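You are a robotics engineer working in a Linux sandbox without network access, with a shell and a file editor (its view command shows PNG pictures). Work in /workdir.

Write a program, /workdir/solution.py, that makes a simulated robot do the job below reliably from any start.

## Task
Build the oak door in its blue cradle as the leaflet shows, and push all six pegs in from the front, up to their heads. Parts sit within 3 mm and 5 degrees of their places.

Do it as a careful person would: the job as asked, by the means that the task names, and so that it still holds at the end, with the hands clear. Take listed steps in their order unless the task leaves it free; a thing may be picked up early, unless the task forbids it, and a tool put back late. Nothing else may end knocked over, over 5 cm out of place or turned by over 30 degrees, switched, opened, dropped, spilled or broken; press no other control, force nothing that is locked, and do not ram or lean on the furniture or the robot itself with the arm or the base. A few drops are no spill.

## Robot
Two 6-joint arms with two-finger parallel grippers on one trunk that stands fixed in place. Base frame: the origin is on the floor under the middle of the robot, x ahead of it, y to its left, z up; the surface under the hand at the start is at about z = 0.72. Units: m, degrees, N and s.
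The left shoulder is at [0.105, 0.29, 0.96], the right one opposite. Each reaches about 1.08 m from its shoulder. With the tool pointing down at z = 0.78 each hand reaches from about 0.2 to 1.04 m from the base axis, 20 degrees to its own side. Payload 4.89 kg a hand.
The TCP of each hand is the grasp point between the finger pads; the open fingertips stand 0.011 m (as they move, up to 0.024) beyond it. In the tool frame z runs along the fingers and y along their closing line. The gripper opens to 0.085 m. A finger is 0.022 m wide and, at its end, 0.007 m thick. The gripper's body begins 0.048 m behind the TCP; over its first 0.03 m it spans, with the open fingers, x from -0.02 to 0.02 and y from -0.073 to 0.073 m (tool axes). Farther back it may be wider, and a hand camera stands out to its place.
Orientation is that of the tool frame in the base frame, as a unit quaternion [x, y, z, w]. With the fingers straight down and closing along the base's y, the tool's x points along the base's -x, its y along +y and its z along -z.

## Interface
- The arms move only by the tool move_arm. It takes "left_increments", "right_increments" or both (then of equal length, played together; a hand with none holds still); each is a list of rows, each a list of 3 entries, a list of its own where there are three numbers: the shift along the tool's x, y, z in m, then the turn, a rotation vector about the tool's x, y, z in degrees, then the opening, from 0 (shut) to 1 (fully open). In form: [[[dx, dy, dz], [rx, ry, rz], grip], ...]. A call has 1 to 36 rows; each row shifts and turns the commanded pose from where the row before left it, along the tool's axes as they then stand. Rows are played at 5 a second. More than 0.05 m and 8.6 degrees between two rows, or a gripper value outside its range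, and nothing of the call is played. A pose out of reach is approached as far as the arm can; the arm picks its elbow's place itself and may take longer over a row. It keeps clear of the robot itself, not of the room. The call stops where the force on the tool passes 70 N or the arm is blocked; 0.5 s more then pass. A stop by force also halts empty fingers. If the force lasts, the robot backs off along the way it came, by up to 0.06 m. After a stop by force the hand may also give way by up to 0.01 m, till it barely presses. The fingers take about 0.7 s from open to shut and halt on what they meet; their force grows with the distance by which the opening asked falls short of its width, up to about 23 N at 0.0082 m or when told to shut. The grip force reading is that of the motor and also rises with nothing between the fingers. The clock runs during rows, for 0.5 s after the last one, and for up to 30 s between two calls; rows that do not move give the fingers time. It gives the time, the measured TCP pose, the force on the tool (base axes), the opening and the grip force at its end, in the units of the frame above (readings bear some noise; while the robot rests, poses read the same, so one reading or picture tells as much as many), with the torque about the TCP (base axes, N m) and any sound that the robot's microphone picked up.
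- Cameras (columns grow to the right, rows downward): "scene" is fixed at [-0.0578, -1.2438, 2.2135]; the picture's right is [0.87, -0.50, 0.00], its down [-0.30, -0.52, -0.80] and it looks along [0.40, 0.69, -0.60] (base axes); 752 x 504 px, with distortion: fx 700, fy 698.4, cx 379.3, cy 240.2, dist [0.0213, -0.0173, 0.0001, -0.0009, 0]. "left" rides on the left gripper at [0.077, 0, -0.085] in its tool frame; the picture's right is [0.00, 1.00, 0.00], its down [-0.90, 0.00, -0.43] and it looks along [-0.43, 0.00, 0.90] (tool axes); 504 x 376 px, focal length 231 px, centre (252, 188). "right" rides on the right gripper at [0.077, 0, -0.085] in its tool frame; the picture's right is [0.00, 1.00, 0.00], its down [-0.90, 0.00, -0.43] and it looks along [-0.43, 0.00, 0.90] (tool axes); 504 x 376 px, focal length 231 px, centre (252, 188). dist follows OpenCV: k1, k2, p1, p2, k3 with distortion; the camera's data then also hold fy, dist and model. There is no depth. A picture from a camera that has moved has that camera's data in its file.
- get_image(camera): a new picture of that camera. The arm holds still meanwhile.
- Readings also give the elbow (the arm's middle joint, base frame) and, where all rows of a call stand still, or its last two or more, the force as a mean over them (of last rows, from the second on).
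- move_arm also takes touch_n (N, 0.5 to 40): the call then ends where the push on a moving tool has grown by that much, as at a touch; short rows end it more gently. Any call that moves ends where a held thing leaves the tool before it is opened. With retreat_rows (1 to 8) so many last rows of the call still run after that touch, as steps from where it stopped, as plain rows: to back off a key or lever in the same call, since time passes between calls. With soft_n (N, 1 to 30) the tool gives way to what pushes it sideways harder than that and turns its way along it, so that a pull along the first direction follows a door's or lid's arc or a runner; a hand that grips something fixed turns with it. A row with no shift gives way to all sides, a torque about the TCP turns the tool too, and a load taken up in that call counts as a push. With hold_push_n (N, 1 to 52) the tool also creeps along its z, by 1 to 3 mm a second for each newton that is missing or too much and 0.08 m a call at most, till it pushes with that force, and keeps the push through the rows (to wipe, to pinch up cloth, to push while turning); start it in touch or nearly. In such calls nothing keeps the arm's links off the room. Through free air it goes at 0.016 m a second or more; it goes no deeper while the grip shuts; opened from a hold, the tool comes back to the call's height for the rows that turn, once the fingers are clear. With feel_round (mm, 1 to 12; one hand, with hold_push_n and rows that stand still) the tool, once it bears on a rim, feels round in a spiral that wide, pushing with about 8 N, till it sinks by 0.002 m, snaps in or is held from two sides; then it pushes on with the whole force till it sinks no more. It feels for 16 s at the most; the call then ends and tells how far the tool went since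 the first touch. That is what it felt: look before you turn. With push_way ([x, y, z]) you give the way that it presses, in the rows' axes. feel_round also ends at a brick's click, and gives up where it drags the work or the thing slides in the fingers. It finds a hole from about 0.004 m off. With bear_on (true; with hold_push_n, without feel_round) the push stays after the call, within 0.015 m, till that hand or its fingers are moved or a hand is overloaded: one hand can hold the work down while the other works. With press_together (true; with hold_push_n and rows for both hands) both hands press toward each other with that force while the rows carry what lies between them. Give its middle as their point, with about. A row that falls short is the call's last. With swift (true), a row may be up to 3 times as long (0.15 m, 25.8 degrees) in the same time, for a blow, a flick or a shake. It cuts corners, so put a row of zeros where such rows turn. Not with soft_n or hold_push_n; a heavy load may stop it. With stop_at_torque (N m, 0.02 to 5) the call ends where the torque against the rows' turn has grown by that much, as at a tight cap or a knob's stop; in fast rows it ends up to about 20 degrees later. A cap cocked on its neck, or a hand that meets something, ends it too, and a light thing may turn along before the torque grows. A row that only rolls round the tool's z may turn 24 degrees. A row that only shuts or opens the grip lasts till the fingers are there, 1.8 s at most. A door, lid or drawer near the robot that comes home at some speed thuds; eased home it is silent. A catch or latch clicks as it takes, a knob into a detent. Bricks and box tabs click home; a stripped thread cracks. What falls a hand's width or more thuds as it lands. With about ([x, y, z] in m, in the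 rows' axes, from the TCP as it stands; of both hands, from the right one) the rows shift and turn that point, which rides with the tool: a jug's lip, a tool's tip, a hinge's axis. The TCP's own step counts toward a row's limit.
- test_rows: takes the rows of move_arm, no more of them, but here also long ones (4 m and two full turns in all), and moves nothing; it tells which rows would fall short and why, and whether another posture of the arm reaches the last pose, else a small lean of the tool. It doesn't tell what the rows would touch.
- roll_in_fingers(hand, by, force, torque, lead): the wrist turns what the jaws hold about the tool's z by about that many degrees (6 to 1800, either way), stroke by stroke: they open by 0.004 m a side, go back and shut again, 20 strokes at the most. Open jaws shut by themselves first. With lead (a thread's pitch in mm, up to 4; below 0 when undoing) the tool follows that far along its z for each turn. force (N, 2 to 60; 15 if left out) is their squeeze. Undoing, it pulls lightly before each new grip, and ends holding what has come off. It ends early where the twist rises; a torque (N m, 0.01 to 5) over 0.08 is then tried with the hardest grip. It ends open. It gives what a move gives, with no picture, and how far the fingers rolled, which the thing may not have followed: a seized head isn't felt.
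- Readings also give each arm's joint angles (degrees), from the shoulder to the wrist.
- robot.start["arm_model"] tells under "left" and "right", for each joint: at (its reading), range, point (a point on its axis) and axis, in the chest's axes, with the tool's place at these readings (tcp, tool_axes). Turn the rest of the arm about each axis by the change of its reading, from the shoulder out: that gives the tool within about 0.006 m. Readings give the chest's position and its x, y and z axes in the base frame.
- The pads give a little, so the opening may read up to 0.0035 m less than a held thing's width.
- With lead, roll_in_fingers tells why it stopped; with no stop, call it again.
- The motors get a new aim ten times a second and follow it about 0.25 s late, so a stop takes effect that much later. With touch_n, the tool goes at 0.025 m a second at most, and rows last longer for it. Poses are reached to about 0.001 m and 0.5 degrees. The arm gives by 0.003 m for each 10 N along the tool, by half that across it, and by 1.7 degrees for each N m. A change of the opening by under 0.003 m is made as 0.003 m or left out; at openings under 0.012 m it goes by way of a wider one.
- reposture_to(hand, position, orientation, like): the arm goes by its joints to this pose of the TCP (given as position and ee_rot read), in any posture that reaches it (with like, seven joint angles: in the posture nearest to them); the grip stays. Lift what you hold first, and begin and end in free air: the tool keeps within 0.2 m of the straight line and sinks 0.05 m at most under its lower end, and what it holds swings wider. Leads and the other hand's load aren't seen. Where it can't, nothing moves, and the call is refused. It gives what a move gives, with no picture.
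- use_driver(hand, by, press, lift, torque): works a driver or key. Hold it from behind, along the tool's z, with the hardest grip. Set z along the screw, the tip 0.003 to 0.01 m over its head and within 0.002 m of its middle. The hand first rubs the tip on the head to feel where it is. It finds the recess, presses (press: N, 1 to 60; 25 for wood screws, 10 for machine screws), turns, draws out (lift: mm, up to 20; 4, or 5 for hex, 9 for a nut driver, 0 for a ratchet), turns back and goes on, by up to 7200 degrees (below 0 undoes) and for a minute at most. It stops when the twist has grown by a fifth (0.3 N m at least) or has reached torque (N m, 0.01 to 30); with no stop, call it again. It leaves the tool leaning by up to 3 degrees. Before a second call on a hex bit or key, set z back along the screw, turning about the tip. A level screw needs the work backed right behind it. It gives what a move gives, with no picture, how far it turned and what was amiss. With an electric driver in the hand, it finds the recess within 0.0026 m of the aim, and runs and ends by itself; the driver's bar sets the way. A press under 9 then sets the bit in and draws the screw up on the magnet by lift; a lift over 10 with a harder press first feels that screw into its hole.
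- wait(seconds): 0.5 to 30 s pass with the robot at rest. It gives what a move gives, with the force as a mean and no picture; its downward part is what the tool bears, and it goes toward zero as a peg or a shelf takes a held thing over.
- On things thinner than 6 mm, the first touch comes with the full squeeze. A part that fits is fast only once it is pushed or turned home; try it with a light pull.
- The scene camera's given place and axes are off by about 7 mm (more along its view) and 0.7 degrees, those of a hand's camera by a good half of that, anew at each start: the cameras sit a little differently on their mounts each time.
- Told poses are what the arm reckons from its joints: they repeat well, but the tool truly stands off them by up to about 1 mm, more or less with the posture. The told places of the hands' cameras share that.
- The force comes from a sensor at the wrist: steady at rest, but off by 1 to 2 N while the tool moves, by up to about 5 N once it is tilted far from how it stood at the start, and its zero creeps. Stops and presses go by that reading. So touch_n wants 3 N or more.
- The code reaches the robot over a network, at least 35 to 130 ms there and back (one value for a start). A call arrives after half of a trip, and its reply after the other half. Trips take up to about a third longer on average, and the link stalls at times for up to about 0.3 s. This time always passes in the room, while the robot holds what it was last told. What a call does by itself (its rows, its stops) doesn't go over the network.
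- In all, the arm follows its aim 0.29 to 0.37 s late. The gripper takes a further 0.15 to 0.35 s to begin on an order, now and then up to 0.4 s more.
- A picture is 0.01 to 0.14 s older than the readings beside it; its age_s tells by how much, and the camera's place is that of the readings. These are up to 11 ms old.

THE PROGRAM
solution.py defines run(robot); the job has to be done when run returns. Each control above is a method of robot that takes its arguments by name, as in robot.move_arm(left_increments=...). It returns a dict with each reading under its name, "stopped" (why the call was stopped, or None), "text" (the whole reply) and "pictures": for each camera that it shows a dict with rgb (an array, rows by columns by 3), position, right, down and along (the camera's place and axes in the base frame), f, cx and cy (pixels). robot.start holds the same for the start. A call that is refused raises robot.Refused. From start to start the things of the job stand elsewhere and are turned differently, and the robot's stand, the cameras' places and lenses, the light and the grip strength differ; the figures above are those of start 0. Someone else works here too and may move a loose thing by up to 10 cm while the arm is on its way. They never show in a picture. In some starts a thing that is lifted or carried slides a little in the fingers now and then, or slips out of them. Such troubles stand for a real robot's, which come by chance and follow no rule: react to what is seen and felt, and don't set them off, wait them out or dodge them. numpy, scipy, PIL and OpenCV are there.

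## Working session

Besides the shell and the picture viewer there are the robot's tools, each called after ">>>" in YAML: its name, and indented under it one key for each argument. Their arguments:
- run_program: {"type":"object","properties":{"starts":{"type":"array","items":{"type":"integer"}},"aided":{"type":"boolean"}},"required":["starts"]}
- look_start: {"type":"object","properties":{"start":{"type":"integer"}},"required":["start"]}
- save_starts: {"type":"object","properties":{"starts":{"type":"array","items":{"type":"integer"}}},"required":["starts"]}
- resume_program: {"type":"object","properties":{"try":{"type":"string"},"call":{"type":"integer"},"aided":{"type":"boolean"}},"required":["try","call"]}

Start 0 reads:
clock: 0.0
left_position: [0.6322, 0.4766, 1.024]
left_ee_rot: [0.0, 1.0, 0.0, 0.0]
left_contact_force: [0.0, 0.0, 0.0]
left_wrist_torque: [0.0, 0.0, 0.0]
left_gripper_width: 0.0851
left_grip_force: 0.1
left_joint angles: [-19.1, 11.3, 0.0, 95.0, 106.3, 90.0, -19.1]
left_elbow: [0.1409, 0.4409, 1.377]
right_position: [0.5589, -0.0426, 1.0358]
right_ee_rot: [0.0, 1.0, 0.0, 0.001]
right_contact_force: [0.0, 0.0, 0.0]
right_wrist_torque: [0.0, 0.0, 0.0]
right_gripper_width: 0.0851
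right_grip_force: 0.2
right_joint angles: [24.8, 17.7, 0.0, 85.2, 102.9, 90.0, 24.7]
right_elbow: [0.1741, -0.3599, 1.365]
chest position: [-0.0001, 0.0001, 0.9599]
chest axes: [[1.0, 0.0, 0.0], [0.0, 1.0, 0.0], [0.0, 0.0, 1.0]]
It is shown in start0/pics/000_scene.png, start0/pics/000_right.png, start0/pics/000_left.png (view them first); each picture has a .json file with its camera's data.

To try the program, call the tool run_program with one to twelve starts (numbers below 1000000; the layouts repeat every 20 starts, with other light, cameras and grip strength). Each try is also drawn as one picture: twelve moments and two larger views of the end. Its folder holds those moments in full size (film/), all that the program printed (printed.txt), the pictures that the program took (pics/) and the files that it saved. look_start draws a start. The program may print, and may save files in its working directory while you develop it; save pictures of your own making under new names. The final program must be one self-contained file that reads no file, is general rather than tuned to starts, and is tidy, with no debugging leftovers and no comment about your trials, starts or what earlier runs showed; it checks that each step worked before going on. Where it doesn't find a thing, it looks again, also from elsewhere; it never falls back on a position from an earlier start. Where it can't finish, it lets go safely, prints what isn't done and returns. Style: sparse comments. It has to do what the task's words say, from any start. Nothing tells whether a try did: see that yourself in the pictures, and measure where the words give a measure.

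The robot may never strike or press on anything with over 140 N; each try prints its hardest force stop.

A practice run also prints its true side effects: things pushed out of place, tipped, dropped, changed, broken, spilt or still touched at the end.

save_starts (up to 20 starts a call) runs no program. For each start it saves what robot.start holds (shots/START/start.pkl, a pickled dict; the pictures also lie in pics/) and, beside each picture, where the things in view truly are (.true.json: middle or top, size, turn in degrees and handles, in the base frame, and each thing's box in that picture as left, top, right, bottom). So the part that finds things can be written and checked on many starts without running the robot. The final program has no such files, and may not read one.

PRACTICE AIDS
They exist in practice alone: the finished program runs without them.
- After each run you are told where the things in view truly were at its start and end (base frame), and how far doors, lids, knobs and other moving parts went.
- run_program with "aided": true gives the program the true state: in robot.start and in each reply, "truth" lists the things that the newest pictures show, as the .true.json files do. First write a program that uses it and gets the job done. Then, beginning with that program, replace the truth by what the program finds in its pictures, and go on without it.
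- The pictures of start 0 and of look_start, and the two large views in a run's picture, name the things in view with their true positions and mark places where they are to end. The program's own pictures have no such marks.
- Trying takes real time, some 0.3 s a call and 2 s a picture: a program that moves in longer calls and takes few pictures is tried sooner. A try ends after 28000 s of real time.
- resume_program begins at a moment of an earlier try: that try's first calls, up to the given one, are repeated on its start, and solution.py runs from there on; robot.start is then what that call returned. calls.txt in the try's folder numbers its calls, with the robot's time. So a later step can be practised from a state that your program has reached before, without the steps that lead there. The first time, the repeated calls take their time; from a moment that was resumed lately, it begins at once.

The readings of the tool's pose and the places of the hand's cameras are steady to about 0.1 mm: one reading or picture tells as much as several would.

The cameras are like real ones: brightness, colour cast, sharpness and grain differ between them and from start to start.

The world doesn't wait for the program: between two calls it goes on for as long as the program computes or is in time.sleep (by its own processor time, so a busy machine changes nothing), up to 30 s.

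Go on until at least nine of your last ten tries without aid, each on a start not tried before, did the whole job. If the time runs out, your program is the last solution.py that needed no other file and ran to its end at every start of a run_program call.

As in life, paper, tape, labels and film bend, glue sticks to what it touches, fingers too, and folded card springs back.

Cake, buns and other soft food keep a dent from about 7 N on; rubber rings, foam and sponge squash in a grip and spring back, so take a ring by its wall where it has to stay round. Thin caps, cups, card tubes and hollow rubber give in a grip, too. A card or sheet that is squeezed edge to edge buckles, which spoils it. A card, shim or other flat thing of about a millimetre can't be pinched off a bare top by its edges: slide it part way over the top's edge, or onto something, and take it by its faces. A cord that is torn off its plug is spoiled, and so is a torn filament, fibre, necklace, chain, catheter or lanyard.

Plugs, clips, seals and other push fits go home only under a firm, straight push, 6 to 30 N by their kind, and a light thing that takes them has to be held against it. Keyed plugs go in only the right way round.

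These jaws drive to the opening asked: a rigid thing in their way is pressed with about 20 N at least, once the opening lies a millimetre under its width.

```bash
cd /workdir; ls -laR . | head -50; cat start0/pics/*.json; nproc; free -g; python3 -V; pip list 2>/dev/null
```

```text
.:
total 16
drwxr-xr-x  4 agent agent 4096 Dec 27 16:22 .
drwxr-xr-x 22 root  root  4096 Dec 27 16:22 ..
drwxr-xr-x  2 agent agent 4096 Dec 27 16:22 pics
drwxr-xr-x  3 agent agent 4096 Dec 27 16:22 start0

./pics:
total 8
drwxr-xr-x 2 agent agent 4096 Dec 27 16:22 .
drwxr-xr-x 4 agent agent 4096 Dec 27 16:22 ..

./start0:
total 12
drwxr-xr-x 3 agent agent 4096 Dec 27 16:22 .
drwxr-xr-x 4 agent agent 4096 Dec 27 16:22 ..
drwxr-xr-x 2 agent agent 4096 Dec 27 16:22 pics

./start0/pics:
total 1144
drwxr-xr-x 2 agent agent   4096 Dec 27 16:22 .
drwxr-xr-x 3 agent agent   4096 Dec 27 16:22 ..
-rw-r--r-- 1 agent agent    194 Jan  1  1970 000_left.json
-rw-r--r-- 1 agent agent 284721 Jan  1  1970 000_left.png
-rw-r--r-- 1 agent agent    197 Jan  1  1970 000_right.json
-rw-r--r-- 1 agent agent 242618 Jan  1  1970 000_right.png
-rw-r--r-- 1 agent agent    278 Jan  1  1970 000_scene.json
-rw-r--r-- 1 agent agent 614648 Jan  1  1970 000_scene.png
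{"position": [0.556, 0.477, 1.1086], "right": [-0.0009, 1.0, -0.0012], "down": [0.9021, 0.0013, 0.4315], "along": [0.4315, -0.0008, -0.9021], "f": 231.4, "cx": 252.0, "cy": 188.0, "age_s": 0.02}{"position": [0.4822, -0.0421, 1.1201], "right": [-0.0012, 1.0, -0.0005], "down": [0.9016, 0.0013, 0.4326], "along": [0.4326, 0.0001, -0.9016], "f": 231.4, "cx": 252.0, "cy": 188.0, "age_s": 0.046}{"position": [-0.0578, -1.2438, 2.2135], "right": [0.8656, -0.5008, 0.0], "down": [-0.301, -0.5203, -0.7992], "along": [0.4002, 0.6918, -0.6011], "f": 700.0, "cx": 379.3, "cy": 240.2, "fy": 698.4, "dist": [0.0213, -0.0173, 0.0001, -0.0009, 0], "model": "radial", "age_s": 0.062}2
               total        used        free      shared  buff/cache   available
Mem:               3           0           3           0           0           3
Swap:              0           0           0
Python 3.13.15
```

View /workdir/start0/pics/000_scene.png

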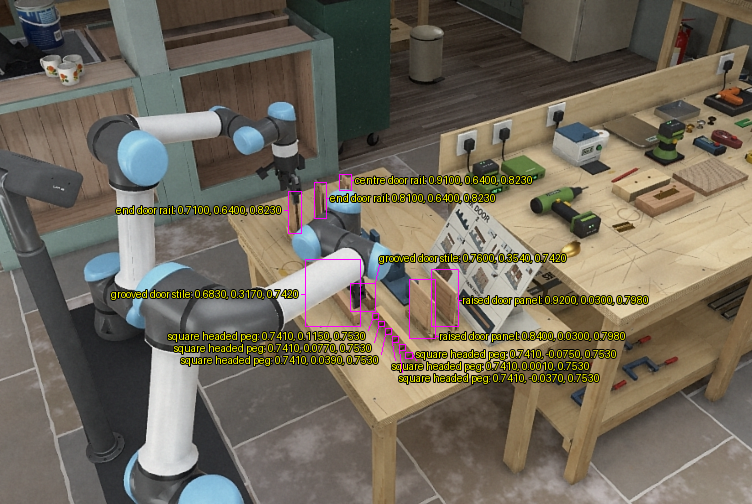

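View /workdir/start0/pics/000_right.png

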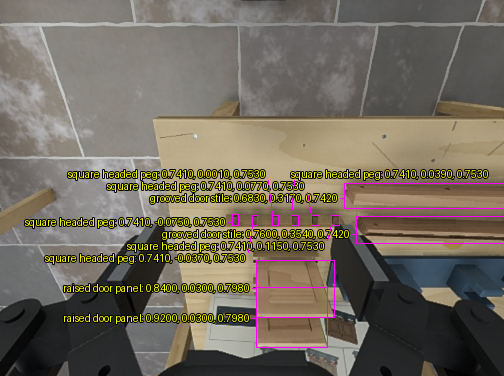

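View /workdir/start0/pics/000_left.png

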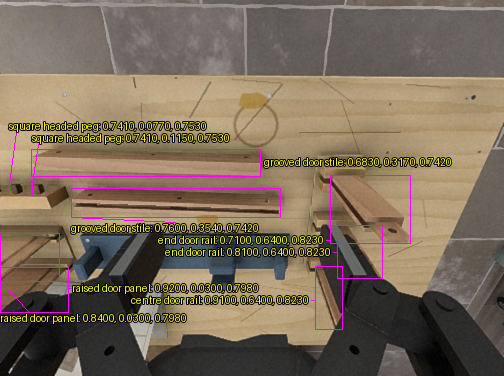

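>>> save_starts:
  starts: [0,1,2,3,4,5,6,7,8,9,10,11,12,13,14,15,16,17,18,19]

```text
shots/0: start.pkl, pics/000_scene.true.json, pics/000_right.true.json, pics/000_left.true.json
shots/1: start.pkl, pics/000_scene.true.json, pics/000_right.true.json, pics/000_left.true.json
shots/2: start.pkl, pics/000_scene.true.json, pics/000_right.true.json, pics/000_left.true.json
shots/3: start.pkl, pics/000_scene.true.json, pics/000_right.true.json, pics/000_left.true.json
shots/4: start.pkl, pics/000_scene.true.json, pics/000_right.true.json, pics/000_left.true.json
shots/5: start.pkl, pics/000_scene.true.json, pics/000_right.true.json, pics/000_left.true.json
shots/6: start.pkl, pics/000_scene.true.json, pics/000_right.true.json, pics/000_left.true.json
shots/7: start.pkl, pics/000_scene.true.json, pics/000_right.true.json, pics/000_left.true.json
shots/8: start.pkl, pics/000_scene.true.json, pics/000_right.true.json, pics/000_left.true.json
shots/9: start.pkl, pics/000_scene.true.json, pics/000_right.true.json, pics/000_left.true.json
shots/10: start.pkl, pics/000_scene.true.json, pics/000_right.true.json, pics/000_left.true.json
shots/11: start.pkl, pics/000_scene.true.json, pics/000_right.true.json, pics/000_left.true.json
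shots/12: start.pkl, pics/000_scene.true.json, pics/000_right.true.json, pics/000_left.true.json
shots/13: start.pkl, pics/000_scene.true.json, pics/000_right.true.json, pics/000_left.true.json
shots/14: start.pkl, pics/000_scene.true.json, pics/000_right.true.json, pics/000_left.true.json
shots/15: start.pkl, pics/000_scene.true.json, pics/000_right.true.json, pics/000_left.true.json
shots/16: start.pkl, pics/000_scene.true.json, pics/000_right.true.json, pics/000_left.true.json
shots/17: start.pkl, pics/000_scene.true.json, pics/000_right.true.json, pics/000_left.true.json
shots/18: start.pkl, pics/000_scene.true.json, pics/000_right.true.json, pics/000_left.true.json
shots/19: start.pkl, pics/000_scene.true.json, pics/000_right.true.json, pics/000_left.true.json
```

```bash
cd /workdir; python3 -c "
import numpy, scipy, cv2, PIL; print(numpy.__version__, scipy.__version__, cv2.__version__, PIL.__version__)
try:
    import matplotlib; print('mpl', matplotlib.__version__)
except Exception as e: print(e)
"; ls -R shots | head -30
```

```text
2.3.5 1.16.1 4.12.0 12.3.0
No module named 'matplotlib'
shots:
0
1
10
11
12
13
14
15
16
17
18
19
2
3
4
5
6
7
8
9

shots/0:
pics
start.pkl

shots/0/pics:
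000_left.json
000_left.png
000_left.true.json
```

```bash
cd /workdir; cat shots/0/pics/000_scene.true.json; echo; python3 -c "
import pickle
s=pickle.load(open('shots/0/start.pkl','rb'))
for k,v in s.items():
    if k=='pictures':
        for c,p in v.items(): print(c,{a:(b if a!='rgb' else b.shape) for a,b in p.items()})
    else: print(k,':',v)
"
```

```text
{"time_s": 0.0, "things": [{"name": "grooved door stile", "centre": [0.76, 0.354, 0.742], "size": [0.36, 0.022, 0.045], "yaw": -92.0, "tilt": 0, "foot_top_z": [0.72, 0.765], "box": [350, 283, 375, 311]}, {"name": "grooved door stile", "centre": [0.683, 0.317, 0.742], "size": [0.36, 0.022, 0.045], "yaw": -91.0, "tilt": 180, "foot_top_z": [0.72, 0.765], "box": [305, 259, 360, 326]}, {"name": "end door rail", "centre": [0.71, 0.64, 0.823], "size": [0.045, 0.022, 0.19], "yaw": -90.0, "tilt": 0, "foot_top_z": [0.728, 0.918], "box": [288, 191, 301, 233]}, {"name": "centre door rail", "centre": [0.91, 0.64, 0.823], "size": [0.045, 0.022, 0.19], "yaw": -90.0, "tilt": 0, "foot_top_z": [0.728, 0.918], "box": [339, 174, 351, 190]}, {"name": "end door rail", "centre": [0.81, 0.64, 0.823], "size": [0.045, 0.022, 0.19], "yaw": -90.0, "tilt": 0, "foot_top_z": [0.728, 0.918], "box": [314, 182, 326, 218]}, {"name": "raised door panel", "centre": [0.84, 0.03, 0.798], "size": [0.126, 0.014, 0.145], "yaw": -90.0, "tilt": 0, "foot_top_z": [0.726, 0.871], "box": [409, 279, 435, 338]}, {"name": "raised door panel", "centre": [0.92, 0.03, 0.798], "size": [0.126, 0.014, 0.145], "yaw": -90.0, "tilt": 0, "foot_top_z": [0.726, 0.871], "box": [431, 269, 458, 326]}, {"name": "square headed peg", "centre": [0.741, 0.115, 0.753], "size": [0.01, 0.039, 0.01], "yaw": -90.0, "tilt": 4, "foot_top_z": [0.746, 0.759], "box": [372, 313, 378, 319]}, {"name":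 "square headed peg", "centre": [0.741, 0.077, 0.753], "size": [0.01, 0.039, 0.01], "yaw": -90.0, "tilt": 4, "foot_top_z": [0.746, 0.759], "box": [378, 321, 384, 326]}, {"name": "square headed peg", "centre": [0.741, 0.039, 0.753], "size": [0.01, 0.039, 0.01], "yaw": -90.0, "tilt": 4, "foot_top_z": [0.746, 0.759], "box": [385, 328, 391, 334]}, {"name": "square headed peg", "centre": [0.741, 0.001, 0.753], "size": [0.01, 0.039, 0.01], "yaw": -90.0, "tilt": 4, "foot_top_z": [0.746, 0.759], "box": [392, 336, 398, 342]}, {"name": "square headed peg", "centre": [0.741, -0.037, 0.753], "size": [0.01, 0.039, 0.01], "yaw": -90.0, "tilt": 4, "foot_top_z": [0.746, 0.759], "box": [399, 344, 405, 350]}, {"name": "square headed peg", "centre": [0.741, -0.075, 0.753], "size": [0.01, 0.039, 0.01], "yaw": -90.0, "tilt": 4, "foot_top_z": [0.746, 0.759], "box": [405, 352, 412, 358]}]}
stopped : None
text : clock: 0.0
left_position: [0.6322, 0.4766, 1.024]
left_ee_rot: [0.0, 1.0, 0.0, 0.0]
left_contact_force: [0.0, 0.0, 0.0]
left_wrist_torque: [0.0, 0.0, 0.0]
left_gripper_width: 0.0851
left_grip_force: 0.1
left_joint angles: [-19.1, 11.3, 0.0, 95.0, 106.3, 90.0, -19.1]
left_elbow: [0.1409, 0.4409, 1.377]
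right_position: [0.5589, -0.0426, 1.0358]
right_ee_rot: [0.0, 1.0, 0.0, 0.001]
right_contact_force: [0.0, 0.0, 0.0]
right_wrist_torque: [0.0, 0.0, 0.0]
right_gripper_width: 0.0851
right_grip_force: 0.2
right_joint angles: [24.8, 17.7, 0.0, 85.2, 102.9, 90.0, 24.7]
right_elbow: [0.1741, -0.3599, 1.365]
chest position: [-0.0001, 0.0001, 0.9599]
chest axes: [[1.0, 0.0, 0.0], [0.0, 1.0, 0.0], [0.0, 0.0, 1.0]]
clock : 0.0
left_position : [0.6322, 0.4766, 1.024]
left_ee_rot : [0.0, 1.0, 0.0, 0.0]
left_contact_force : [0.0, 0.0, 0.0]
left_wrist_torque : [0.0, 0.0, 0.0]
left_gripper_width : 0.0851
left_grip_force : 0.1
left_joint angles : [-19.1, 11.3, 0.0, 95.0, 106.3, 90.0, -19.1]
left_elbow : [0.1409, 0.4409, 1.377]
right_position : [0.5589, -0.0426, 1.0358]
right_ee_rot : [0.0, 1.0, 0.0, 0.001]
right_contact_force : [0.0, 0.0, 0.0]
right_wrist_torque : [0.0, 0.0, 0.0]
right_gripper_width : 0.0851
right_grip_force : 0.2
right_joint angles : [24.8, 17.7, 0.0, 85.2, 102.9, 90.0, 24.7]
right_elbow : [0.1741, -0.3599, 1.365]
chest position : [-0.0001, 0.0001, 0.9599]
chest axes : [[1.0, 0.0, 0.0], [0.0, 1.0, 0.0], [0.0, 0.0, 1.0]]
scene {'position': array([-0.0578, -1.2438,  2.2135]), 'right': array([ 0.8656, -0.5008,  0.    ]), 'down': array([-0.301 , -0.5203, -0.7992]), 'along': array([ 0.4002,  0.6918, -0.6011]), 'f': 700.0, 'cx': 379.3, 'cy': 240.2, 'fy': 698.4, 'dist': array([ 0.0213, -0.0173,  0.0001, -0.0009,  0.    ]), 'model': 'radial', 'age_s': 0.062, 'rgb': (504, 752, 3)}
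right {'position': array([ 0.4822, -0.0421,  1.1201]), 'right': array([-1.2e-03,  1.0e+00, -5.0e-04]), 'down': array([0.9016, 0.0013, 0.4326]), 'along': array([ 4.326e-01,  1.000e-04, -9.016e-01]), 'f': 231.4, 'cx': 252.0, 'cy': 188.0, 'age_s': 0.046, 'rgb': (376, 504, 3)}
left {'position': array([0.556 , 0.477 , 1.1086]), 'right': array([-9.0e-04,  1.0e+00, -1.2e-03]), 'down': array([0.9021, 0.0013, 0.4315]), 'along': array([ 4.315e-01, -8.000e-04, -9.021e-01]), 'f': 231.4, 'cx': 252.0, 'cy': 188.0, 'age_s': 0.02, 'rgb': (376, 504, 3)}
arm_model : {'left': {'at': [-19.14, 11.31, 0.0, 95.05, 106.33, 89.98, -19.13], 'range': [[-170.0, 170.0], [-95.0, 112.0], [0.0, 0.0], [2.0, 164.0], [-66.0, 273.0], [-170.0, 170.0], [-175.0, 175.0]], 'point': [[0.06, 0.42, 0.0], [0.1053, 0.2896, 0.0], [0.1053, 0.2896, 0.0], [0.141, 0.4407, 0.4168], [0.4964, 0.564, 0.3064], [0.538, 0.4441, 0.3064], [0.6324, 0.4768, 0.2063]], 'axis': [[0.0, 0.0, -1.0], [-0.3279, 0.9447, 0.0], [0.0, 0.0, 0.0], [-0.3279, 0.9447, 0.0], [0.3279, -0.9447, 0.0], [0.9447, 0.3279, -0.0005], [0.0003, 0.0005, 1.0]], 'slides': [False, False, False, False, False, False, False], 'tcp': [0.6324, 0.4767, 0.0643], 'tool_axes': [[-1.0, -0.0003, 0.0003], [-0.0003, 1.0, -0.0005], [-0.0003, -0.0005, -1.0]]}, 'right': {'at': [24.76, 17.65, 0.0, 85.22, 102.94, 90.02, 24.73], 'range': [[-170.0, 170.0], [-95.0, 112.0], [0.0, 0.0], [2.0, 164.0], [-66.0, 273.0], [-170.0, 170.0], [-175.0, 175.0]], 'point': [[0.06, -0.42, 0.0], [0.0022, -0.2947, 0.0], [0.0022, -0.2947, 0.0], [0.1741, -0.3597, 0.405], [0.5211, -0.1996, 0.3177], [0.4679, -0.0843, 0.3177], [0.5589, -0.0424, 0.2178]], 'axis': [[0.0, 0.0, 1.0], [-0.4188, 0.9081, 0.0], [0.0, 0.0, 0.0], [-0.4188, 0.9081, 0.0], [0.4188, -0.9081, 0.0], [-0.9081, -0.4188, -0.0012], [0.0012, 0.0002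, -1.0]], 'slides': [False, False, False, False, False, False, False], 'tcp': [0.559, -0.0424, 0.0758], 'tool_axes': [[-1.0, -0.0005, -0.0012], [-0.0005, 1.0, 0.0002], [0.0012, 0.0002, -1.0]]}}
```

```bash
cd /workdir; mkdir -p v; python3 -c "
import cv2
im=cv2.imread('shots/0/pics/000_scene.png')
cv2.imwrite('v/a.png',cv2.resize(im[150:420,220:580],None,fx=4,fy=4,interpolation=cv2.INTER_CUBIC))
im=cv2.imread('shots/0/pics/000_left.png')
cv2.imwrite('v/b.png',cv2.resize(im,None,fx=3,fy=3,interpolation=cv2.INTER_CUBIC))
"
```

```text
(no output)
```

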